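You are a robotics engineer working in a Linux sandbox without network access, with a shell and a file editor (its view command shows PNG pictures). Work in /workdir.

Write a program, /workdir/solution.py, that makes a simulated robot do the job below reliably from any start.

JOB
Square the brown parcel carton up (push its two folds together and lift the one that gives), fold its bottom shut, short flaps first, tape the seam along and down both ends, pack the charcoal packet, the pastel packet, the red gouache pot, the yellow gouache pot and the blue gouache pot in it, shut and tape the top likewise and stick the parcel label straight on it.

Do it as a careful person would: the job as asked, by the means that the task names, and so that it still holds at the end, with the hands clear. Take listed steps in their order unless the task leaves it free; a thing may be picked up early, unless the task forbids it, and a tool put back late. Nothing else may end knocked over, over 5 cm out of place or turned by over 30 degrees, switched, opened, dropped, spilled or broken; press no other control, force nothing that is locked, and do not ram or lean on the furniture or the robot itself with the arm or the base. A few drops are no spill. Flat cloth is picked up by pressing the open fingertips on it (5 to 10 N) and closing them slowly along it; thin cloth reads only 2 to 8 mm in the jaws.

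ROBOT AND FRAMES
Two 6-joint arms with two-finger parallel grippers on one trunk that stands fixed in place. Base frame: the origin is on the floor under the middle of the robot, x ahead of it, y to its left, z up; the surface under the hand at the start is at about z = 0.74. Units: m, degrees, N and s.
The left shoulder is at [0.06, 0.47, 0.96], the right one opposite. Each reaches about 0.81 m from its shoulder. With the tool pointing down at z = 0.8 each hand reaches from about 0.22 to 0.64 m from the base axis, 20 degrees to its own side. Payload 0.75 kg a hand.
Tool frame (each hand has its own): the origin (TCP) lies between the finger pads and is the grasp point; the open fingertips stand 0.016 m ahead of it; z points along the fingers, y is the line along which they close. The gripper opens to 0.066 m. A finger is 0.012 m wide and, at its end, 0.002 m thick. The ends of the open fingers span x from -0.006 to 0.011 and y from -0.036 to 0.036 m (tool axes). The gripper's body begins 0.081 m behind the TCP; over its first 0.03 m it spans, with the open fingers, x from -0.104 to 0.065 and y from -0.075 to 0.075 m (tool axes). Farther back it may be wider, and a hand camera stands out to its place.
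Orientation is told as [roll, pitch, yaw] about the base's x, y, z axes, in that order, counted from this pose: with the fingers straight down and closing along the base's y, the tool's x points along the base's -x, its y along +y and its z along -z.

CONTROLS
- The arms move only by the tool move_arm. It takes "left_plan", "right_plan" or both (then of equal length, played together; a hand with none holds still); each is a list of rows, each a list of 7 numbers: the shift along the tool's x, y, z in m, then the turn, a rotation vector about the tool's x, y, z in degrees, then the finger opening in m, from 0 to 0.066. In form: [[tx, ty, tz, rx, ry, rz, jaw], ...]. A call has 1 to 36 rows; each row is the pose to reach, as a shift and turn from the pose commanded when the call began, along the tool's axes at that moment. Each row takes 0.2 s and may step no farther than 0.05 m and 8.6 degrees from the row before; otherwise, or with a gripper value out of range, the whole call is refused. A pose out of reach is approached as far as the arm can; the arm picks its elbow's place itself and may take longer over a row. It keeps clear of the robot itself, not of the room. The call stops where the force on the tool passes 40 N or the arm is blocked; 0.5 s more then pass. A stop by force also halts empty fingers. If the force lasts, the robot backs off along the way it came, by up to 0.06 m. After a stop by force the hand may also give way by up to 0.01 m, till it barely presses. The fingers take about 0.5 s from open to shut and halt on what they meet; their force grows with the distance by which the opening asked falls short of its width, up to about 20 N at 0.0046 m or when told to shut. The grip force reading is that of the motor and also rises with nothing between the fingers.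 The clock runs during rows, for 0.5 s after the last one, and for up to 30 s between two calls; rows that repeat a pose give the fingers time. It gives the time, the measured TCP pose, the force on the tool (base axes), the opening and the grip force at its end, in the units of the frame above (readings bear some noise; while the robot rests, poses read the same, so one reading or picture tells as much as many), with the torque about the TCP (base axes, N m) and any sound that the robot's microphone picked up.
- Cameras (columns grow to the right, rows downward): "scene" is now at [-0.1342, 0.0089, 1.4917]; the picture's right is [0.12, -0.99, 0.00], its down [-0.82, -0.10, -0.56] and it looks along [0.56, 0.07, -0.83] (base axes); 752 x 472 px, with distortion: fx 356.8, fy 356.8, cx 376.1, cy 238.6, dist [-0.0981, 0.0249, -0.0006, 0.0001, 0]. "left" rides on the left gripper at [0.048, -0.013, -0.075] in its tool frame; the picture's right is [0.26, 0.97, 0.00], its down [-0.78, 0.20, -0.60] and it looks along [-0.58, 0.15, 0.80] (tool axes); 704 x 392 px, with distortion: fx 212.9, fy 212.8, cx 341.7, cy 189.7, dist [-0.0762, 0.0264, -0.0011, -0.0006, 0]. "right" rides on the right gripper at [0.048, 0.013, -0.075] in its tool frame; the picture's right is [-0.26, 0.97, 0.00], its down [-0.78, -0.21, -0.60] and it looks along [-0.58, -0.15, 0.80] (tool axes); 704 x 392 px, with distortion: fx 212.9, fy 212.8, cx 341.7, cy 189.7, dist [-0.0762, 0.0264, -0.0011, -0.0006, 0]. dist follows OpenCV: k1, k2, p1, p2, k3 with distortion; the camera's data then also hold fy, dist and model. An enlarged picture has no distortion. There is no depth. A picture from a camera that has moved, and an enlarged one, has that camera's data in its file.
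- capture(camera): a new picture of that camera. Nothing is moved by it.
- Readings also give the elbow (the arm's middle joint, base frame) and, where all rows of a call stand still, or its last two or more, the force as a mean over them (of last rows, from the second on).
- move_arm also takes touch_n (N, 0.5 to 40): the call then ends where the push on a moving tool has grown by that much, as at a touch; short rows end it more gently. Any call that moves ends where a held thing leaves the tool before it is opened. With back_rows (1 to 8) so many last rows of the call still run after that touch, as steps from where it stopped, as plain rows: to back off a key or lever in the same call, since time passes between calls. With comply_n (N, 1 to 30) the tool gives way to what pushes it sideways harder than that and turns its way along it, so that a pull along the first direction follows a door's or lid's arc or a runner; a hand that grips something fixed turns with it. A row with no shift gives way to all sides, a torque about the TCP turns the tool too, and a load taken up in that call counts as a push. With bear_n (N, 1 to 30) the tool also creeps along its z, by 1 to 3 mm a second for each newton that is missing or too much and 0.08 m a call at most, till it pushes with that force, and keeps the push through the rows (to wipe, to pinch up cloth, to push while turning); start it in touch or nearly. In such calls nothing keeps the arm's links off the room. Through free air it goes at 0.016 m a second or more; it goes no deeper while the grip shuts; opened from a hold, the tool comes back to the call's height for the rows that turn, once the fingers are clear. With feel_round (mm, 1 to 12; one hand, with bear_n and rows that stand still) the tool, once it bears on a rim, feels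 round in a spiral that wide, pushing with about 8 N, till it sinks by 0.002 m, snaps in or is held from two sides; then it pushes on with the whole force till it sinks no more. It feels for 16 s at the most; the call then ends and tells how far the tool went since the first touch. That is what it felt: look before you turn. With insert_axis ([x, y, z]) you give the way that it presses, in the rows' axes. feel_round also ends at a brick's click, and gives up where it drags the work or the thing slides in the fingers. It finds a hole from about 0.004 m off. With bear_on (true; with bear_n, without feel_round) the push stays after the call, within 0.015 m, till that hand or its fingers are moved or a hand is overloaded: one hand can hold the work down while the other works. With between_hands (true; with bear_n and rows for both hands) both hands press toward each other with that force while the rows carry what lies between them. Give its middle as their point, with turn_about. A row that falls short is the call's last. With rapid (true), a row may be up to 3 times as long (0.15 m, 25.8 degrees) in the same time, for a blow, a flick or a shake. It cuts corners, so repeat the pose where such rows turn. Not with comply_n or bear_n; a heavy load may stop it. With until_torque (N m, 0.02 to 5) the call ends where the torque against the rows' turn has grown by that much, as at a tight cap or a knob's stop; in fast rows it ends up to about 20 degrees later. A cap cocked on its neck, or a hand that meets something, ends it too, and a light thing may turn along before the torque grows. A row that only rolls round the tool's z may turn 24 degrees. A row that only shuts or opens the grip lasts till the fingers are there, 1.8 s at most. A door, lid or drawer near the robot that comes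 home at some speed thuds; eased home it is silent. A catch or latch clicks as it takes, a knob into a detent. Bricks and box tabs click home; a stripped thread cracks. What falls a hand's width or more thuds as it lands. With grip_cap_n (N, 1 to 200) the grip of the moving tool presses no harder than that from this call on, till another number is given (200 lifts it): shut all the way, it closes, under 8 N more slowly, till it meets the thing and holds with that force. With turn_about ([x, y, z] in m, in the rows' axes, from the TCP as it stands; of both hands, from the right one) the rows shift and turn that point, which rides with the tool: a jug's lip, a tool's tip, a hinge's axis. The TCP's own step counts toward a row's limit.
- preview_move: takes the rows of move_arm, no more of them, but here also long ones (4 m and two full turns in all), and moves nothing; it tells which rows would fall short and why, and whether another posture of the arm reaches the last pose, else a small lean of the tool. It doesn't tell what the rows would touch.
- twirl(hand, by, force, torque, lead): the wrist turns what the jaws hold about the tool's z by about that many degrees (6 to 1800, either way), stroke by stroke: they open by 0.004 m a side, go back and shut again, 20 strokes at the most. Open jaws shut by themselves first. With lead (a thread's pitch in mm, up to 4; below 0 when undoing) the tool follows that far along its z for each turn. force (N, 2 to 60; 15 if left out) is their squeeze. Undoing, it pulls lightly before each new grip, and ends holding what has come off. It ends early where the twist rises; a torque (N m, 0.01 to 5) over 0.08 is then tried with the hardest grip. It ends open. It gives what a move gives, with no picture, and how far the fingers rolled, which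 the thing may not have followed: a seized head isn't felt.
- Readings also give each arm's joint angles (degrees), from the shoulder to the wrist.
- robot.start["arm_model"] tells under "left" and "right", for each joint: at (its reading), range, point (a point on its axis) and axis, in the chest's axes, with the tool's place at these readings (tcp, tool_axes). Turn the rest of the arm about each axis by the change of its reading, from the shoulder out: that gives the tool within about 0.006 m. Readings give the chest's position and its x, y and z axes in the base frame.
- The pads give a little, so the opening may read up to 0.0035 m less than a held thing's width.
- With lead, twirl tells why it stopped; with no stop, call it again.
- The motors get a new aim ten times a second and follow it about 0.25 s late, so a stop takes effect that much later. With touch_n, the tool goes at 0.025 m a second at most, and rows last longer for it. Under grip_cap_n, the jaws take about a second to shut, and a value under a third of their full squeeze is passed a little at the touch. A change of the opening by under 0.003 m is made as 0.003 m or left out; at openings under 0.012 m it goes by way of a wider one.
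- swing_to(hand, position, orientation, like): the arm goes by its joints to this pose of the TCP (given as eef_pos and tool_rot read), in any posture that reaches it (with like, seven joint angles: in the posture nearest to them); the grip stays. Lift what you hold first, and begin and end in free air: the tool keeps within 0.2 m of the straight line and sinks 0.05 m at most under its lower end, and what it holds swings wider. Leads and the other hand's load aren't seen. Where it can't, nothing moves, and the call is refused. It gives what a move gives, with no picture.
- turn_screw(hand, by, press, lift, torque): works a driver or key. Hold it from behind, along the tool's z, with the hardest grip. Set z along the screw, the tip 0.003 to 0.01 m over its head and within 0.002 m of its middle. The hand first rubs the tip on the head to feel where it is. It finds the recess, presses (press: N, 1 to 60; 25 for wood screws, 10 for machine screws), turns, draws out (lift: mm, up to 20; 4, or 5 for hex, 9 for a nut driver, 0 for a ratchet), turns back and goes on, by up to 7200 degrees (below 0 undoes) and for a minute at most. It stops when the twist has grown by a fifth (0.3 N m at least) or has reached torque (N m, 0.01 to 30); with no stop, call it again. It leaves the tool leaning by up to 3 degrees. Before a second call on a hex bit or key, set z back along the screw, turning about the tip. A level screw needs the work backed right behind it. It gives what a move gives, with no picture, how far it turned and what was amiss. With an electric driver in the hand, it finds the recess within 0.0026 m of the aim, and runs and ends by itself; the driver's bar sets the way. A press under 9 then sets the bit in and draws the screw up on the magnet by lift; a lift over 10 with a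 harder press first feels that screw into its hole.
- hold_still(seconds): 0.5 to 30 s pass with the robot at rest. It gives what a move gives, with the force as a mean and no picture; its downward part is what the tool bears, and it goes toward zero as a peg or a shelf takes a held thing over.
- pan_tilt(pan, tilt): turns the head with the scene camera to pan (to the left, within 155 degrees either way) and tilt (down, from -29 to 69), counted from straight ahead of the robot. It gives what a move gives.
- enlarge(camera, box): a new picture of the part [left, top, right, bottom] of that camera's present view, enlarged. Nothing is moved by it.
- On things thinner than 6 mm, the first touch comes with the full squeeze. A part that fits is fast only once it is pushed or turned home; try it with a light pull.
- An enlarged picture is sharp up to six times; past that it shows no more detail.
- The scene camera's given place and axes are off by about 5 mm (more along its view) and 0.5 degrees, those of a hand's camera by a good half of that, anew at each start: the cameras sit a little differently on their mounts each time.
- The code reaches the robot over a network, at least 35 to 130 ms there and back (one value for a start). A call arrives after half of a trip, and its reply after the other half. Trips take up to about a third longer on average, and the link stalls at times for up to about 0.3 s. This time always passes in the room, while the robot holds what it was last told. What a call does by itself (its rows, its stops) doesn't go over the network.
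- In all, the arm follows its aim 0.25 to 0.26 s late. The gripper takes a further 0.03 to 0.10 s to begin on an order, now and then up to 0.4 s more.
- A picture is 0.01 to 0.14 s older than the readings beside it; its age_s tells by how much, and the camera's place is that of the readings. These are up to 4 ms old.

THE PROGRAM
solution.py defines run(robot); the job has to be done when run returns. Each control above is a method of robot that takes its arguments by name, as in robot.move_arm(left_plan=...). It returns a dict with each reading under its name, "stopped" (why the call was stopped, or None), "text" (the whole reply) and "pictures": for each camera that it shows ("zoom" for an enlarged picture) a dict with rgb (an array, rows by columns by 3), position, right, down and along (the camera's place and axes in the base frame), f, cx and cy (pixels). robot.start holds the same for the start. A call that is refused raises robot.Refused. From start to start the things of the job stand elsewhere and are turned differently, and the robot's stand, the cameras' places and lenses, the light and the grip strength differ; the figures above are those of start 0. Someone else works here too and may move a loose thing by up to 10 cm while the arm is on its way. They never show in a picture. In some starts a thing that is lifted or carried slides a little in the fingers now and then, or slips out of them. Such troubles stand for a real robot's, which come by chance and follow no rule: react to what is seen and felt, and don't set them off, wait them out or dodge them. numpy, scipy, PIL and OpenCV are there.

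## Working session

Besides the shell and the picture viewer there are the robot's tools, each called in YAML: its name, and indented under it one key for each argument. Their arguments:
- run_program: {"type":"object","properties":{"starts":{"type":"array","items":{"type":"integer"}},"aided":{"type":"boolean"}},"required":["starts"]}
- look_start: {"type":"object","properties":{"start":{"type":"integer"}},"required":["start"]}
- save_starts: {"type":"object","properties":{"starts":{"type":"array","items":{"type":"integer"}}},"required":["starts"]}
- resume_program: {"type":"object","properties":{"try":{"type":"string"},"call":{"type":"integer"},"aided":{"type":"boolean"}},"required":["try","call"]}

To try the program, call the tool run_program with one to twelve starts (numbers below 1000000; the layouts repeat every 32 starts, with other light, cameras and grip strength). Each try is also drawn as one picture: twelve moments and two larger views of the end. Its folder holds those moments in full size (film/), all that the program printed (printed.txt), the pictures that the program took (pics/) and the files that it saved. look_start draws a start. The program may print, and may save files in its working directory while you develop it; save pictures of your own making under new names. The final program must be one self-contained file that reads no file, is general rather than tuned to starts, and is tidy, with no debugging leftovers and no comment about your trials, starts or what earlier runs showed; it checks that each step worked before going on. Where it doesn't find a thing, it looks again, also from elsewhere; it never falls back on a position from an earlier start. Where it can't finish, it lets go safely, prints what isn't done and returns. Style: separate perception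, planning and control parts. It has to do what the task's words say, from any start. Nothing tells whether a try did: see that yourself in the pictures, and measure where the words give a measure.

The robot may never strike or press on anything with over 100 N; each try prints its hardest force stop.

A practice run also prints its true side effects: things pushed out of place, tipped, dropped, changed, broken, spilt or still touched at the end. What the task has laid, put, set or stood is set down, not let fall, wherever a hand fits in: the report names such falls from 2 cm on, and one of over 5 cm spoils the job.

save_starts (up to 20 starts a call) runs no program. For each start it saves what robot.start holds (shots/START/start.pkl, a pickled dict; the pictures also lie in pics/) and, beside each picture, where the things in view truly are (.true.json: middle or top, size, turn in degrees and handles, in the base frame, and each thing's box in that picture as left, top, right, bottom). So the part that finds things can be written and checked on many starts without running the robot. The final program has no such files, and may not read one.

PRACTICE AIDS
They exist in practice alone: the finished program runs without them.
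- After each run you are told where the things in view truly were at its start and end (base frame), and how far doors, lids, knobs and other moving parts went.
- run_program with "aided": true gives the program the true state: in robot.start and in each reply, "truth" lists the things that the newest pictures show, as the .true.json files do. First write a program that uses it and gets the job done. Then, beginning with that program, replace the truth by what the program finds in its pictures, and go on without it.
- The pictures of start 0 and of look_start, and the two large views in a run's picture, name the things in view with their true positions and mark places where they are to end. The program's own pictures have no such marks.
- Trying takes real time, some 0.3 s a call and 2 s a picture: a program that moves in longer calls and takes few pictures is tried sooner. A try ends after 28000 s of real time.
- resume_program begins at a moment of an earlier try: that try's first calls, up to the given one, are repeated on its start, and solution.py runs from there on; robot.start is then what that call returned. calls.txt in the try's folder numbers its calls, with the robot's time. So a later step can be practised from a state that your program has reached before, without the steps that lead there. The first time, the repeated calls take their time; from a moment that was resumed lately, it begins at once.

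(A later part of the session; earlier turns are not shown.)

```bash
cd /workdir; cat dev/src/a_base.py dev/src/b_control.py
```

```text
"""Squares a flat carton up, tapes its bottom, packs it, tapes its top and labels it.

Parts: measures, geometry, control (Arms), perception (Eyes), planning (hand poses) and the job.
Lengths are in metres and angles in degrees. Poses are 4 x 4 matrices in the base frame.
"""
import itertools
from dataclasses import dataclass, field, replace

import cv2
import numpy as np
from scipy.ndimage import map_coordinates
from scipy.optimize import least_squares, minimize
from scipy.spatial.transform import Rotation

# ======================================================================================
# Measures
# ======================================================================================

TABLE_Z, BOARD_Z, TABLE_HALF_WIDTH = 0.74, 0.748, 0.6
LEFT, RIGHT = "left", "right"
HANDS = (LEFT, RIGHT)
JAW_OPEN = 0.066
FULL_GRIP, GENTLE_GRIP = 200, 8
FINGERTIP = np.array([0.003, 0.0, 0.015])  # midway between the ends of the fingers, in the tool frame

# Carton frame: origin amid the walls, x along the seam, z toward the flaps being worked on.
LENGTH, WIDTH, WALL, FLAP, CARD = 0.24, 0.17, 0.10, 0.085, 0.004
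END = LENGTH / 2 + CARD                 # outer face of an end wall
SIDE = WIDTH / 2 + CARD                 # outer face of a long wall
LID = 0.053                             # outer face of the shut long flaps
SHORT_HINGE, LONG_HINGE = 0.047, 0.051  # heights of the flaps' creases
FLAT_HALF = (LENGTH + WIDTH) / 2        # from the middle of the flat carton to a fold

# Gun frame, as it lies: x from the handle to the roller, z up.
GUN_Z = 0.029
GUN_ROLLER = np.array([0.1415, -0.0505, 0.0])
ROLLER = GUN_ROLLER + [0.0, 0.0, GUN_Z]
GUN_ROLL = np.array([0.036, 0.0085, 0.0])
GUN_HOLD = np.array([-0.050, -0.0155, -0.006])
GUN_MASS, GUN_WEIGHT_AT = 0.58, np.array([0.02, 0.0, GUN_Z])
GUN_HANG = 50  # the gun swings down by this angle in a light grip, till its handle rests on the hand
ROLLER_RADIUS, ROLL_RADIUS, HANDLE_WIDTH = 0.012, 0.054, 0.022

LABEL_LENGTH, LABEL_WIDTH, LABEL_Z = 0.114, 0.076, 0.075


class Trouble(Exception):
    """A step cannot be carried out."""


class Slipped(Trouble):
    """What a hand held has left its jaws."""


# ======================================================================================
# Geometry
# ======================================================================================

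X, Y, Z = np.eye(3)
DOWN = np.diag([-1.0, 1.0, -1.0])


def unit(vector):
    vector = np.asarray(vector, float)
    return vector / np.linalg.norm(vector)


def cos_sin(angle):
    return np.cos(np.radians(angle)), np.sin(np.radians(angle))


def turn(axis, angle):
    return Rotation.from_rotvec(unit(axis) * np.radians(angle)).as_matrix()


def rolled(rotation, angle):
    return rotation @ turn(Z, angle)


def turn_vector(rotation):
    return np.degrees(Rotation.from_matrix(rotation).as_rotvec())


def wrap(angle, period=360):
    return (angle + period / 2) % period - period / 2


def pose(position, rotation=np.eye(3)):
    matrix = np.eye(4)
    matrix[:3, :3], matrix[:3, 3] = rotation, position
    return matrix


def level(x, y, z, yaw):
    return pose([x, y, z], turn(Z, yaw))


def yaw_of(frame):
    return np.degrees(np.arctan2(frame[1, 0], frame[0, 0]))


def invert(frame):
    return pose(-frame[:3, :3].T @ frame[:3, 3], frame[:3, :3].T)


def place(frame, points):
    """Points given in a frame, in that frame's parent."""
    return np.asarray(points, float) @ frame[:3, :3].T + frame[:3, 3]


def shifted(frame, offset):
    return pose(frame[:3, 3] + offset, frame[:3, :3])


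def raised(frame, height):
    return shifted(frame, height * Z)


def backed(tool, distance):
    return shifted(tool, -distance * tool[:3, 2])


def blend(first, second, share):
    change = Rotation.from_matrix(first[:3, :3].T @ second[:3, :3]).as_rotvec()
    return pose(first[:3, 3] * (1 - share) + second[:3, 3] * share,
                first[:3, :3] @ Rotation.from_rotvec(share * change).as_matrix())


def apart(first, second):
    """Distance and angle between two poses."""
    change = invert(first) @ second
    return np.linalg.norm(change[:3, 3]), np.linalg.norm(turn_vector(change[:3, :3]))


def block(xs, ys, zs):
    return np.array(list(itertools.product(xs, ys, zs)), float)


def drum(x, y, radius, zs):
    return np.array([[x + radius * cos, y + radius * sin, z]
                     for cos, sin in map(cos_sin, range(0, 360, 15)) for z in zs])


def tool_axes(pointing, closing):
    z = unit(pointing)
    y = unit(closing - z * (closing @ z))
    return np.column_stack([np.cross(y, z), y, z])


# ======================================================================================
# Control: arm model
# ======================================================================================

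SHOULDER = {LEFT: np.array([0.06, 0.47, 0.96]), RIGHT: np.array([0.06, -0.47, 0.96])}
MIRROR = {LEFT: -1, RIGHT: 1}
UPPER_ARM, FOREARM, HAND = np.array([0.06, 0.0, 0.3]), 0.3, 0.2
EASY_STRETCH = 0.574
JOINT_LOW = np.array([-174, -103, 3, -174, -104, -174])
JOINT_HIGH = np.array([174, 69, 177, 174, 125, 174])
FLANGE = np.column_stack([-Z, Y, X])
PARK_JOINTS = np.array([0.0, -22.0, 112.0, 0.0, 90.0, 0.0])


def chain(hand, joints):
    """The tool pose, and a point on and the direction of each joint's axis."""
    side, shoulder = MIRROR[hand], SHOULDER[hand]
    waist = turn(Z, side * joints[0])
    upper = waist @ turn(Y, joints[1])
    elbow = shoulder + upper @ UPPER_ARM
    fore = upper @ turn(Y, joints[2] - 90)
    wrist = elbow + FOREARM * fore[:, 0]
    twisted = fore @ turn(X, side * joints[3])
    bent = twisted @ turn(Y, joints[4])
    flange = bent @ turn(X, side * joints[5])
    points = np.array([shoulder, shoulder, elbow, elbow, wrist, wrist])
    axes = np.array([side * Z, waist[:, 1], waist[:, 1], side * fore[:, 0], twisted[:, 1], side * bent[:, 0]])
    return pose(wrist + HAND * flange[:, 0], flange @ FLANGE), points, axes


def tool_at(hand, joints):
    return chain(hand, joints)[0]


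def corrected(hand, tool, joints, offset):
    """The true pose of a tool whose joint readings are off by the given angles."""
    return tool_at(hand, joints + offset) @ invert(tool_at(hand, joints)) @ tool


def stretch(hand, tool):
    """The distance from the shoulder to the wrist."""
    return np.linalg.norm(backed(tool, HAND)[:3, 3] - SHOULDER[hand])


def postures(hand, tool):
    """The elbow-up joint angles within range that reach a tool pose."""
    side = MIRROR[hand]
    wrist = tool[:3, 3] - HAND * tool[:3, 2] - SHOULDER[hand]
    out, span, upper = np.hypot(*wrist[:2]), np.linalg.norm(wrist), np.linalg.norm(UPPER_ARM)
    cosine = (upper ** 2 + span ** 2 - FOREARM ** 2) / (2 * upper * span)
    if abs(cosine) > 1:
        return []
    waist = np.degrees(np.arctan2(wrist[1], wrist[0]))
    rise = np.arctan2(wrist[2], out) + np.arccos(cosine)
    shoulder = np.degrees(np.arctan2(UPPER_ARM[2], UPPER_ARM[0]) - rise)
    droop = -np.degrees(np.arctan2(wrist[2] - upper * np.sin(rise), out - upper * np.cos(rise)))
    local = (turn(Z, waist) @ turn(Y, droop)).T @ tool[:3, :3] @ FLANGE.T
    roll = np.degrees(np.arctan2(local[1, 0], -local[2, 0]))
    bend = np.degrees(np.arccos(np.clip(local[0, 0], -1, 1)))
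    rest = (turn(X, roll) @ turn(Y, bend)).T @ local
    twist = np.degrees(np.arctan2(rest[2, 1], rest[1, 1]))
    arm = [side * waist, shoulder, droop - shoulder + 90]
    found = [np.array(arm + [side * wrap(roll + flip), sign * bend, side * wrap(twist + flip)])
             for flip, sign in ((0, 1), (180, -1))]
    return [joints for joints in found if (joints >= JOINT_LOW).all() and (joints <= JOINT_HIGH).all()]


def nearest_posture(hand, tool, like):
    return min(postures(hand, tool), key=lambda joints: np.abs(joints - like).sum(), default=None)


def subdivide(paths, step, angle):
    """Waypoint lists of equal length, cut into equally many small steps."""
    fine = {hand: [] for hand in paths}
    for index in range(1, len(next(iter(paths.values())))):
        gaps = np.array([apart(path[index - 1], path[index]) for path in paths.values()])
        count = max(1, int(np.ceil((gaps / [step, angle]).max() - 1e-6)))
        for hand, path in paths.items():
            fine[hand] += [blend(path[index - 1], path[index], (i + 1) / count) for i in range(count)]
    return fine


def worst_jump(hand, joints, path):
    """The largest joint step while following a path from a posture."""
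    worst = 0.0
    for tool in subdivide({hand: [path[0]] + list(path)}, 0.02, 5)[hand]:
        following = nearest_posture(hand, tool, joints)
        if following is None:
            return np.inf
        worst, joints = max(worst, np.abs(following - joints).max()), following
    return worst


def posture_for(hand, path, like):
    """Joint angles at the start of a path from which all of it can be followed, or None."""
    rated = [(max(worst_jump(hand, joints, path), 15) + 0.01 * np.abs(joints - like).sum(), joints)
             for joints in postures(hand, path[0])]
    return min((item for item in rated if item[0] < 50), key=lambda item: item[0], default=(0, None))[1]


def joint_steps(first, stations, angle=7):
    """Postures a few degrees apart on straight lines through the stations."""
    steps = []
    for begin, goal in zip([first] + list(stations), stations):
        count = max(1, int(np.ceil(np.abs(goal - begin).max() / angle)))
        steps += list(np.linspace(begin, goal, count + 1)[1:])
    return steps


def parked(joints):
    """The parked arm with about the same wrist angles."""
    return np.r_[PARK_JOINTS[:3], joints[3], np.copysign(np.clip(abs(joints[4]), 20, 90), joints[4]), joints[5]]


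def stays_high(hand, first, second):
    """Whether the fingertips stay about as high on the way as at its lower end, or above all things."""
    tips = np.array([tool_at(hand, joints)[:3, 3] for joints in np.linspace(first, second, 13)])
    floor = np.where(np.abs(tips[:, 1]) > 0.3, 0.93, 1.05)
    return bool((tips[:, 2] > np.minimum(floor, min(tips[0, 2], tips[-1, 2]) - 0.01)).all())


def way_between(hand, first, second):
    """Stations from one posture to another. The wrist bends through straight only in the parked arm."""
    if first[4] * second[4] > 0:
        direct = stays_high(hand, first, second) and np.abs(second - first)[3:].max() < 100
        return [second] if direct else [parked(first), parked(second), second]
    before = np.r_[PARK_JOINTS[:3], (first[3] + second[3]) / 2, np.copysign(20, first[4]), (first[5] + second[5]) / 2]
    return [parked(first), before, before * [1, 1, 1, 1, -1, 1], parked(second), second]


def sag_and_friction(hand, joints, load):
    """By how much each soft joint sinks under gravity, and trails behind when it turns."""
    tool, points, axes = chain(hand, joints)
    shoulder, elbow, wrist = points[::2]

    def lever(point):
        return -np.cross(axes, point - points)[:, 2]

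    torque = (0.8 * lever((shoulder + elbow) / 2) * [1, 1, 0, 0, 0, 0]
              + 0.7 * lever((elbow + wrist) / 2) * [1, 1, 1, 0, 0, 0]
              + lever(0.55 * wrist + 0.45 * tool[:3, 3]) + load[0] * lever(place(tool, load[1])))
    sag = torque * [0, -1.56, -0.57, -4.76, -2.75, 0] + [0, -0.13, -0.15, 0, 0, 0]
    return sag, np.abs(torque) * [0, 0.46, 0.61, 0, 0, 0] + [0.17, 0.64, 0.18, 0.17, 0.25, 0.17]


# ======================================================================================
# Control: moving the arms
# ======================================================================================

NO_LOAD = (0.0, np.zeros(3))
MAX_ROWS, ROW_STEP, ROW_ANGLE = 36, 0.048, 8.3


@dataclass
class Aim:
    """Where a hand is meant to be, and the command that brings its soft joints there."""
    wanted: np.ndarray
    joints: np.ndarray
    command: np.ndarray
    drag: np.ndarray = field(default_factory=lambda: np.zeros(6))


class Arms:
    """Moves the hands along wanted poses, making up for the joints' sag and friction."""

    def __init__(self, robot):
        self.robot = robot
        self.reading = robot.start
        self.sounds = []
        self.busy = set()
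        self.load = {hand: NO_LOAD for hand in HANDS}
        self.offset = {hand: np.zeros(6) for hand in HANDS}
        self.trim = {hand: np.zeros(6) for hand in HANDS}
        self.jaw = {hand: min(self.width(hand), JAW_OPEN) for hand in HANDS}
        self.aim = {hand: self._aim_here(hand) for hand in HANDS}

    def call(self, name, **arguments):
        try:
            reply = getattr(self.robot, name)(**arguments)
        except self.robot.Refused as refusal:
            raise Trouble(f"{name} was refused: {refusal}") from refusal
        if "left_eef_pos" in reply:
            self.reading = reply
        self.sounds += [sound.strip() for sound in str(reply.get("heard") or "").split(",") if sound]
        return reply

    def told(self, hand):
        """The tool pose and the joint angles as the motors read them."""
        rotation = Rotation.from_euler("xyz", self.reading[hand + "_tool_rot"], degrees=True)
        return (pose(self.reading[hand + "_eef_pos"], rotation.as_matrix() @ DOWN),
                np.delete(self.reading[hand + "_joint angles"], 2))

    def measured(self, hand):
        return corrected(hand, *self.told(hand), self.offset[hand])

    def joints(self, hand):
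        return self.told(hand)[1] + self.offset[hand]

    def width(self, hand):
        return self.reading[hand + "_grip_width"]

    def force(self, hand):
        """The force on the tool; the joints' friction shows in it too."""
        return np.array(self.reading[hand + "_wrist_force"])

    def wanted(self, hand):
        return self.aim[hand].wanted

    def lag(self, hand):
        """How far the hand is held off its wanted place; it grows with the force of a contact."""
        return self.measured(hand)[:3, 3] - self.wanted(hand)[:3, 3]

    def set_offset(self, hand, offset):
        """Takes on new errors of the joint readings; the hand stays where it is."""
        aim = self.aim[hand]
        aim.joints = aim.joints + offset - self.offset[hand]
        aim.wanted, self.offset[hand] = tool_at(hand, aim.joints), offset

    def free_hands(self):
        """The hands that hold nothing and are up in the air."""
        return [hand for hand in HANDS if hand not in self.busy and self.wanted(hand)[2, 3] > TABLE_Z + 0.07]

    def _aim_here(self, hand):
        here = self.measured(hand)
        joints = nearest_posture(hand, here, self.joints(hand))
        return Aim(here, self.joints(hand) if joints is None else joints, self.told(hand)[0])

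    def _aim_next(self, hand, last, joints, wanted):
        drag = np.clip(last.drag + (joints - last.joints) / 0.12, -1, 1)
        sag, friction = sag_and_friction(hand, joints, self.load[hand])
        command = tool_at(hand, joints - self.offset[hand] + sag + friction * drag + self.trim[hand])
        return Aim(wanted, joints, command, drag)

    def _aims_along(self, hand, path):
        aims = [self.aim[hand]]
        for wanted in path:
            joints = nearest_posture(hand, wanted, aims[-1].joints)
            if joints is None or np.abs(joints - aims[-1].joints).max() > 100:
                raise Trouble(f"the {hand} hand cannot reach {wanted[:3, 3].round(2)}")
            aims.append(self._aim_next(hand, aims[-1], joints, wanted))
        return aims

    def _send(self, aims, options):
        """Plays lists of aims, the first of each being the present one. False after a stop."""
        commands = subdivide({hand: [aim.command for aim in aims[hand]] for hand in aims}, ROW_STEP, ROW_ANGLE)
        origins = {hand: aims[hand][0].command for hand in aims}
        count = len(next(iter(commands.values())))
        for part in np.array_split(np.arange(count), -(-count // MAX_ROWS)):
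            plans = {}
            for hand in aims:
                changes = [invert(origins[hand]) @ commands[hand][index] for index in part]
                plans[hand + "_plan"] = [[*change[:3, 3].tolist(), *turn_vector(change[:3, :3]).tolist(),
                                          float(self.jaw[hand])] for change in changes]
                origins[hand] = commands[hand][part[-1]]
            stopped = self.call("move_arm", **plans, **options)["stopped"]
            if stopped:
                self.aim.update({hand: self._aim_here(hand) for hand in aims})
                if "left the tool" in stopped:
                    raise Slipped("something has slipped out of the jaws")
                return False
        self.aim.update({hand: aims[hand][-1] for hand in aims})
        return True

    def move(self, paths, step=0.025, angle=5.5, jaws=None, hold=0, **options):
        """Moves hands together through their waypoints. False if a force stopped them."""
        paths = {hand: [path] if isinstance(path, np.ndarray) else list(path) for hand, path in paths.items()}
        count = max(map(len, paths.values()), default=1)
        for hand, opening in (jaws or {}).items():
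            self.jaw[hand] = opening
            paths.setdefault(hand, [self.wanted(hand)] * count)
        fine = subdivide({hand: [self.wanted(hand)] + path for hand, path in paths.items()}, step, angle)
        return self._send({hand: self._aims_along(hand, path + path[-1:] * hold) for hand, path in fine.items()},
                          options)

    def follow(self, paths, tries=3, **options):
        """As move, but after a stop it goes on from the nearest part of the paths."""
        paths = {hand: [path] if isinstance(path, np.ndarray) else list(path) for hand, path in paths.items()}
        paths = subdivide({hand: [self.wanted(hand)] + path for hand, path in paths.items()},
                          options.get("step", 0.025), options.get("angle", 5.5))
        for _ in range(tries):
            if self.move(paths, **options):
                return
            gaps = sum(np.array([apart(self.measured(hand), tool) for tool in path]) @ [1, 0.003]
                       for hand, path in paths.items())
            paths = {hand: path[int(np.argmin(gaps)):] for hand, path in paths.items()}
        raise Trouble("something is in the way of the hands")

    def grip(self, jaws, force=None):
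        options = {} if force is None else {"grip_cap_n": force}
        self.move({}, jaws=jaws, hold=3 if force is None else 7, **options)

    def wait(self, seconds):
        self.call("hold_still", seconds=seconds)

    def synchronise(self, hand):
        """Gives an absolute command near where the hand is, for the relative moves to count from."""
        joints = self.aim[hand].joints
        aim = self._aim_next(hand, self.aim[hand], joints, tool_at(hand, joints))
        angles = Rotation.from_matrix(aim.command[:3, :3] @ DOWN).as_euler("xyz", degrees=True)
        self.call("swing_to", hand=hand, position=aim.command[:3, 3].tolist(), orientation=angles.tolist(),
                  like=np.insert(joints, 2, 0).tolist())
        self.aim[hand] = aim

    def glide(self, hand, stations):
        """Goes by the joints through the given postures, in free air."""
        self.trim[hand] = np.zeros(6)
        for _ in range(3):
            aims = [self.aim[hand]]
            for joints in joint_steps(aims[0].joints, stations):
                aims.append(self._aim_next(hand, aims[-1], joints, tool_at(hand, joints)))
            if self._send({hand: aims}, {}):
                return
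            steps = np.array([aim.joints for aim in aims])
            stations = steps[np.abs(steps - self.aim[hand].joints).sum(axis=1).argmin():]
        raise Trouble(f"the {hand} arm is blocked")

    def park(self, hand):
        """Takes a hand that is clear of things out of the camera's view."""
        joints = self.aim[hand].joints
        if not self.parked(hand):
            self.glide(hand, [parked(joints)])

    def parked(self, *hands):
        return any(np.abs(self.aim[hand].joints[:3] - PARK_JOINTS[:3]).max() < 5 for hand in hands)

    def travel(self, hand, path):
        """Goes to the start of a path in a posture that suits all of it."""
        now = self.aim[hand].joints
        joints = posture_for(hand, path, now)
        if joints is None:
            raise Trouble(f"the {hand} hand has no posture for {path[0][:3, 3].round(2)}")
        self.glide(hand, way_between(hand, now, joints))

    def take_up_lag(self, *hands):
        """From the next move on, makes up for what the hands now lag by in free air."""
        for hand in hands:
            joints = nearest_posture(hand, self.measured(hand), self.aim[hand].joints)
            if joints is not None:
                self.trim[hand] = np.clip(self.trim[hand] + self.aim[hand].joints - joints, -3, 3)

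    def feel_down(self, hand, depth=0.012):
        """Lowers a hand by small steps until it rests on something. False if it meets nothing."""
        for _ in range(int(depth / 0.002) + 1):
            before = self.measured(hand)[2, 3]
            if not self.move({hand: raised(self.wanted(hand), -0.002)}, hold=1):
                return False
            if before - self.measured(hand)[2, 3] < 0.0005 and self.lag(hand)[2] > 0.002:
                return True
        return False
```

```bash
cd /workdir; cat dev/src/d_plan.py
```

```text
# ======================================================================================
# Planning: hand poses
# ======================================================================================

SIGN = {LEFT: -1, RIGHT: 1}  # the end of the carton's x axis at which each hand works


def pitched(direction, pitch):
    cos, sin = cos_sin(pitch)
    return cos * unit(direction) - sin * Z


def level_jaws(direction, pitch):
    """Tool axes along a level direction, pitched down, closing sideways and with the camera underneath."""
    return tool_axes(pitched(direction, pitch), np.cross(Z, direction))


def with_point_at(point, rotation, local):
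    """The tool pose that brings a point of the tool frame to a place."""
    return pose(point - rotation @ local, rotation)


def tip_corners(jaw):
    return FINGERTIP + block((-0.0055, 0.0055), (-jaw / 2 - 0.002, jaw / 2 + 0.002), (0.001,))


def touching(point, normal, rotation, jaw):
    """The fingertips over a point of a surface, with their nearest corner on it."""
    corners = tip_corners(jaw) @ rotation.T
    middle = corners.mean(axis=0)
    return pose(point - middle - normal * ((corners - middle) @ normal).min(), rotation)


def both(poses_of, *arguments):
    """Paths for both hands, from a function of the hand and one waypoint's arguments."""
    return {hand: [poses_of(hand, *values) for values in zip(*arguments)] for hand in HANDS}


# Making room --------------------------------------------------------------------------

GUN_ASIDE = np.array([0.345, -0.295])
SQUARING_PLACE = np.array([0.485, 0.02, -90.0])


def outline(xs, ys, count=12):
    return block(np.linspace(*xs, count), np.linspace(*ys, count), (0.0,))


GUN_BULK = (drum(*GUN_ROLL[:2], ROLL_RADIUS, (0.0, 0.056)), block((-0.155, -0.03), (-0.03, 0.0), (0.0, 0.05)),
            block((-0.04, 0.0), (-0.03, 0.035), (0.0, 0.01)),
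            np.vstack([drum(*GUN_ROLLER[:2], 0.016, (0.0, 0.058)), block((0.06,), (-0.03, 0.04), (0.0, 0.058))]))


def gun_hold(gun):
    """Straight down on the handle, with the hand's camera toward the roller."""
    return gun @ pose(GUN_HOLD + GUN_Z * Z, rolled(DOWN, 180))


def gun_aside(room, gun):
    """Where the gun lies least in the way: near the robot, and as far to the right as there is room."""
    def cost(frame):
        gap = room.around(place(frame, np.vstack(GUN_BULK)))
        return np.linalg.norm(frame[:2, 3] - GUN_ASIDE) + 0.0005 * abs(yaw_of(frame)) - 5 * min(gap, 0.012)

    return min((level(GUN_ASIDE[0], y, TABLE_Z, yaw) for y in np.arange(-0.295, -0.2, 0.005) for yaw in (-6, 0, 6)), key=cost)


def squaring_place(room):
    """Where the flat carton, with the fingers beside both its folds, has room."""
    half = FLAT_HALF + CARD
    needed = np.vstack([outline((-half, half), (-0.137, 0.137), 30), outline((-half - 0.03, -half), (-0.045, 0.045)),
                        outline((half, half + 0.045), (-0.025, 0.025))])

    def cost(change):
        x, y, yaw = SQUARING_PLACE + change
        gap = room.around(place(level(x, y, TABLE_Z, yaw), needed))
        return np.linalg.norm(change * [1, 1, 0.004]) - 5 * min(gap, 0.012)

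    changes = block(np.arange(-0.04, 0.021, 0.01), np.arange(-0.05, 0.051, 0.005), (-9, -6, -3, 0, 3, 6, 9))
    x, y, yaw = SQUARING_PLACE + min(changes, key=cost)
    return level(x, y, TABLE_Z, yaw)


def on_flat_carton(hand, flat, height):
    """The open fingertips over the flat carton's walls."""
    rotation = level_jaws(-SIGN[hand] * flat[:3, 0], 65)
    return touching(place(flat, [SIGN[hand] * 0.125, 0.0, 0.008 + height]), Z, rotation, JAW_OPEN)


# Squaring -----------------------------------------------------------------------------

FRONT_CORNER = FINGERTIP + [-0.0055, 0.0, 0.001]
KNIFE_EDGE = FINGERTIP + [0.0, -JAW_OPEN / 2, 0.001]
OVERBEND = 135


def at_fold(hand, flat, angle, squeeze, height=0.0):
    """The left fingertips at the left fold, or the right hand's lower fingertip at the right one.

    Up to square the right fold rises round the crease next to it. Beyond, it stays and the left fold rises.
    """
    crease = np.array([LENGTH - FLAT_HALF, 0.0, CARD])
    (cos, sin), (cos_over, sin_over) = cos_sin(min(angle, 90)), cos_sin(max(angle - 90, 0))
    right = crease + WIDTH * np.array([cos, 0.0, sin]) - 0.001 * Z
    left = crease + LENGTH * np.array([-cos_over, 0.0, sin_over])
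    left += [np.interp(angle, [30, 90], [0, -CARD]), 0.0, np.interp(angle, [30, 90], [0.001, 0.012])]
    inward = -SIGN[hand] * unit(right - left)
    if hand == LEFT:
        rotation = level_jaws(flat[:3, 0], np.interp(angle, [35, 88, 120], [74, 43, 25]))
        return with_point_at(place(flat, left + squeeze * inward + height * Z), rotation, FRONT_CORNER)
    rotation = tool_axes(pitched(-flat[:3, 0], np.interp(angle, [10, 60, 90, 140], [75, 45, 45, 25])), Z)
    return with_point_at(place(flat, right + squeeze * inward + height * Z), rotation, KNIFE_EDGE)


# Moving the carton --------------------------------------------------------------------

FOLDING_PLACE = np.array([0.35, 0.0, -90.0])
BOTTOM_TAPING_PLACE, TOP_TAPING_PLACE = np.array([0.355, -0.07, -38.0]), np.array([0.374, -0.075, -37.0])
PACKING_PLACE = np.array([0.37, 0.06, -90.0])
MOVING_HOLD, TURNING_HOLD = np.array([0.0, 0.0, 0.015]), np.array([0.0, -0.02, -0.028])
BOTTOM_UP_Z, UPRIGHT_Z = TABLE_Z + LONG_HINGE + FLAP, TABLE_Z + LID


def standing(spot, height):
    return level(spot[0], spot[1], height, spot[2])


def round_short_flap(hand, carton, angle=90.0, bend=0.0, back=0.0):
    """The jaws round the free edge of a short flap, which is bent outward; the walls are at the given angle."""
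    wall = np.array([*cos_sin(angle), 0.0])
    outward = SIGN[hand] * np.cross(wall, Z)
    flap = turn(wall, SIGN[hand] * bend) @ Z
    point = SIGN[hand] * LENGTH / 2 * X + CARD / 2 * outward + 0.04 * wall + SHORT_HINGE * Z + 0.062 * flap
    cos, sin = cos_sin(20)
    return backed(carton @ pose(point, tool_axes(-cos * flap - sin * wall, np.cross(flap, wall))), back)


def at_end_wall(hand, carton, hold, gap, pitch=70.0):
    """The open fingertips side by side, a gap away from the given place on an end wall."""
    outward = SIGN[hand] * X
    return carton @ touching((END + gap) * outward + hold, outward, level_jaws(-outward, pitch), JAW_OPEN)


def down_to_end_wall(hand, carton, hold):
    """From the side of the hand's shoulder, with the hand's body above the long flaps."""
    height, pitch = (0.01, 76) if hold is TURNING_HOLD else (0.085, 85)
    above = at_end_wall(hand, carton, [0.0, hold[1], height], 0.025, pitch)
    nearer = carton[:3, 1] * np.sign((SHOULDER[hand] - carton[:3, 3]) @ carton[:3, 1])
    return [shifted(above, 0.06 * nearer + 0.04 * Z), above, at_end_wall(hand, carton, hold, 0.014, 73)]


def moving(carton, goal, lift):
    """Stages for carrying the carton to another place: its frame and the pitch of the hands."""
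    return [(raised(blend(carton, goal, share), lift), 70) for share in np.linspace(0, 1, 7)] + [(goal, 70)]


def turning_over(carton):
    """Stages in which the hands come level, roll the carton over and stand it where it is packed."""
    low, axis = standing([0.39, 0.0, -90.0], carton[2, 3] + 0.01), level(0.40, 0.03, 0.925, -90)
    over = [axis @ pose(np.zeros(3), turn(X, -angle)) @ pose(-TURNING_HOLD) for angle in range(0, 181, 10)]
    goal = standing(PACKING_PLACE, UPRIGHT_Z) @ pose(np.zeros(3), turn(X, 180))
    shares = np.linspace(0, 1, 8)
    return (moving(raised(carton, 0.01), low, 0.0)[:-1]
            + [(blend(low, over[0], share), 70 * (1 - share)) for share in shares[1:-1]]
            + [(frame, 0) for frame in over]
            + [(blend(over[-1], raised(goal, 0.03), share), -42 * share) for share in shares[1:]] + [(goal, -42)])


# Folding ------------------------------------------------------------------------------

PUSHING_JAW, HOLDING_JAW = 0.04, 0.052
HOLDING_AXES = level_jaws(X - 0.35 * Y, 53)


def on_flap(hinge, inward, angle, rotation, jaw, depth=0.0, radius=0.05):
    """Fingertips on the outer face of a flap that is folded in by an angle, in the carton's frame."""
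    cos, sin = cos_sin(angle)
    normal = sin * Z - cos * inward
    return touching(hinge + radius * (sin * inward + cos * Z) + (CARD / 2 - depth) * normal, normal, rotation, jaw)


def on_short_flap(hand, carton, angle):
    """The hands' cameras face each other, for that is their slimmer side."""
    inward = -SIGN[hand] * X
    rotation = rolled(level_jaws(inward, np.interp(angle, [60, 150], [65, 88])), 180)
    return carton @ on_flap(SHORT_HINGE * Z - (END - CARD / 2) * inward, inward, angle, rotation, PUSHING_JAW)


def on_long_flap(hand, carton, angle, depth=0.0):
    """The left hand has the far flap and reaches it along the seam, so that it can go on to hold both."""
    inward = SIGN[hand] * Y
    hinge = LONG_HINGE * Z - (SIDE - CARD / 2) * inward
    if hand == RIGHT:
        return carton @ on_flap(hinge + np.interp(angle, [50, 90], [-0.012, 0.025]) * X, inward, angle,
                                level_jaws(Y - 0.4 * X, 53), PUSHING_JAW, depth, 0.058)
    rotation = level_jaws(X - np.interp(angle, [-40, 10], [1.1, 0.35]) * Y, np.interp(angle, [-40, 10], [42, 53]))
    return carton @ on_flap(hinge + np.interp(angle, [-40, 10, 50, 90], [0.015, 0, 0, -0.025]) * X, inward, angle,
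                            rotation, HOLDING_JAW, depth, np.interp(angle, [30, 90], [0.062, 0.044]))


def spreading(hand, carton, angle):
    """The shut fingertips on the inner face of a long flap that is bent outward by an angle."""
    outward = -SIGN[hand] * Y
    hinge = LONG_HINGE * Z + (SIDE - CARD / 2) * outward + SIGN[hand] * np.interp(angle, [-22, 0], [0.02, 0]) * X
    return carton @ on_flap(hinge, outward, angle, rolled(level_jaws(-SIGN[hand] * X, 66), 180), 0.0, radius=0.06)


def astride_seam(carton, depth):
    """The left fingertips on both long flaps, toward their near end."""
    return carton @ touching(np.array([-0.055, 0.0, LID - depth]), Z, HOLDING_AXES, HOLDING_JAW)


def beside_seam(carton, depth):
    """The left fingertips on the far flap, out of the tape gun's way."""
    return carton @ touching(np.array([-0.02, 0.06, LID - depth]), Z, level_jaws(X - 1.5 * Y, 47), HOLDING_JAW)


# Packing ------------------------------------------------------------------------------

# Where the goods stand, clear of the sweep of the short flaps, and the pitch at which the hand fits in there.
SLOTS = dict(zip(GOODS, ((-0.0485, 0.0, 82), (0.0485, 0.0, 82), (0.0, 0.05, 66), (0.0, 0.0, 80), (0.0, -0.05, 103))))
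SPREAD = 36
CLEAR_OF_FLAPS = UPRIGHT_Z + SHORT_HINGE + FLAP + 0.018


def goods_grip(good):
    """The hand's pose in the frame of one of the goods."""
    return pose((0.042 if len(good.yaws) == 1 else good.size[2] + 0.001) * Z, level_jaws(X, SLOTS[good][2]))


def goods_hold(good, frame, carton, others):
    """The frame of a thing, turned for a hold that clears the carton's flaps and the other things."""
    def cost(turned):
        tool = turned @ goods_grip(good)
        body = place(invert(carton), place(tool, np.vstack(HAND_SOLIDS)))
        fingers = place(tool, block((0,), (-0.045, 0.045), (0,)))
        gap = min([np.linalg.norm(fingers[:, :2] - other[:2, 3], axis=1).min() for other in others], default=1)
        return abs(yaw_of(turned)) + 4000 * max(body[:, 0].max() + END + 0.015, 0) + 4000 * max(0.045 - gap, 0)

    return min((frame @ level(0, 0, 0, yaw) for yaw in range(0, 360, 10 if len(good.yaws) == 1 else 180)), key=cost)


def into_slot(good, carton):
    """Frames of a thing from over the carton's near flap down to its place; it leans toward the middle."""
    along, across, _ = SLOTS[good]
    floor = -LID + CARD * (2 if along else 1)
    slot = carton @ pose([along, across, floor], turn(Y, -150 * along) @ turn(Z, 90))
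    high = carton @ level(-0.06, 0.0, CLEAR_OF_FLAPS - carton[2, 3], 90)
    inside = carton @ pose([along / 3, across / 2, 0.055], invert(carton)[:3, :3] @ slot[:3, :3])
    return [high, inside, shifted(slot, 0.032 * Z - 0.1 * along * carton[:3, 0]), slot]


# Taping -------------------------------------------------------------------------------

# Each waypoint: the roller's place along the seam, its height over the lid, and the rise of the handle.
OVER_FAR_END = (0.115, 0.04, 100)


@dataclass(frozen=True)
class Stroke:
    """The roller comes by some waypoints, is pressed on at the first of the next, rolls along those and leaves.

    Pressing changes a waypoint as given per metre; on the walls that makes up for the gun twisting in the jaws.
    """
    coming: tuple
    rolling: tuple
    leaving: tuple
    pressing: tuple
    most_lag: float
    shows_at: tuple = ()


ON_WALL = END - 0.001 + ROLLER_RADIUS
UP_FAR_WALL = Stroke(((0.165, 0.035, 105), (0.168, -0.04, 117)),
                     ((ON_WALL, -0.04, 117), (ON_WALL, -0.02, 117), (ON_WALL, 0.0, 115), (ON_WALL, 0.03, 110)),
                     (OVER_FAR_END,), (-1, 0.35, 220), 0.018)
ALONG_FAR_HALF = Stroke(((0.105, 0.04, 100),),
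                        ((0.105, ROLLER_RADIUS, 100), (0.07, ROLLER_RADIUS, 100), (0.012, ROLLER_RADIUS, 97)),
                        ((0.012, 0.03, 97),), (0, -1, 0), 0.012, tuple((x, 0, LID) for x in (0.105, 0.075, 0.045, 0.015)))
ALONG_NEAR_HALF = Stroke(((0.015, 0.03, 95),),
                         tuple((x, ROLLER_RADIUS, 93 + 60 * x) for x in (0.015, -0.025, -0.07, -0.12)),
                         ((-0.135, 0.03, 80),), (0, -1, 0), 0.012, tuple((-x, 0, LID) for x in (0.105, 0.075, 0.045, 0.015)))
DOWN_NEAR_WALL = Stroke(((-0.165, 0.025, 55), (-0.163, -0.006, 37)),
                        ((-ON_WALL, -0.014, 34), (-ON_WALL, -0.029, 34), (-ON_WALL, -0.042, 34), (-ON_WALL, -0.042, 48)),
                        ((-0.16, -0.03, 52), (-0.165, 0.035, 60)),
                        (1, 0.5, -230), 0.018, ((-END, 0, LID - 0.018), (-END, 0, LID - 0.04)))
STROKES = (UP_FAR_WALL, ALONG_FAR_HALF, ALONG_NEAR_HALF, DOWN_NEAR_WALL)


def gun_on(carton, along, height, rise):
    """The gun over the seam; it leans a little toward the shoulder where the arm would be too stretched."""
    cos, sin = cos_sin(rise)
    handle = sin * Z - cos * X
    upright = np.column_stack([-handle, np.cross(Y, handle), -Y])

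    def leaning(angle):
        return carton @ with_point_at(np.array([along, 0.0, LID + height]), turn(X, angle) @ upright, ROLLER)

    leans = [12, 6, 0]
    return leaning(np.interp(EASY_STRETCH, [stretch(RIGHT, leaning(lean) @ gun_grip()) for lean in leans], leans))


def laying_down(gun, grip):
    """Hand poses from where the hanging gun's roller meets the table, to where the gun lies as given."""
    start = gun @ pose(np.zeros(3), turn(Y, 36)) @ grip
    lowest = place(start @ invert(grip), np.vstack(GUN_BULK))[:, 2].min()
    start = pose(np.r_[gun_hold(gun)[:2, 3], start[2, 3] + TABLE_Z - lowest], start[:3, :3])
    return [start, pose(place(gun, grip[:3, 3]), gun_hold(gun)[:3, :3])]


def beyond_carton(carton):
    """A gun pose on the way between its resting place and the far end of the seam."""
    return shifted(gun_on(carton, 0.15, 0.02, 105), -0.1 * carton[:3, 1])


def lifting(gun):
    return shifted(gun_hold(gun), [0.0, -0.015, 0.19])


def way_to_seam(gun, carton):
    """Gun poses from where it hangs over its resting place to beside the far end of the seam."""
    high = shifted(lifting(gun) @ invert(gun_grip()), [0.0, -0.03, 0.08])
    return [high] + swung(high, beyond_carton(carton))


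def swung(first, second, count=8):
    """Gun poses from one to the other, with the roller on a straight line."""
    middle = pose(ROLLER)
    return [blend(first @ middle, second @ middle, share) @ invert(middle) for share in np.linspace(0, 1, count + 1)[1:]]
```

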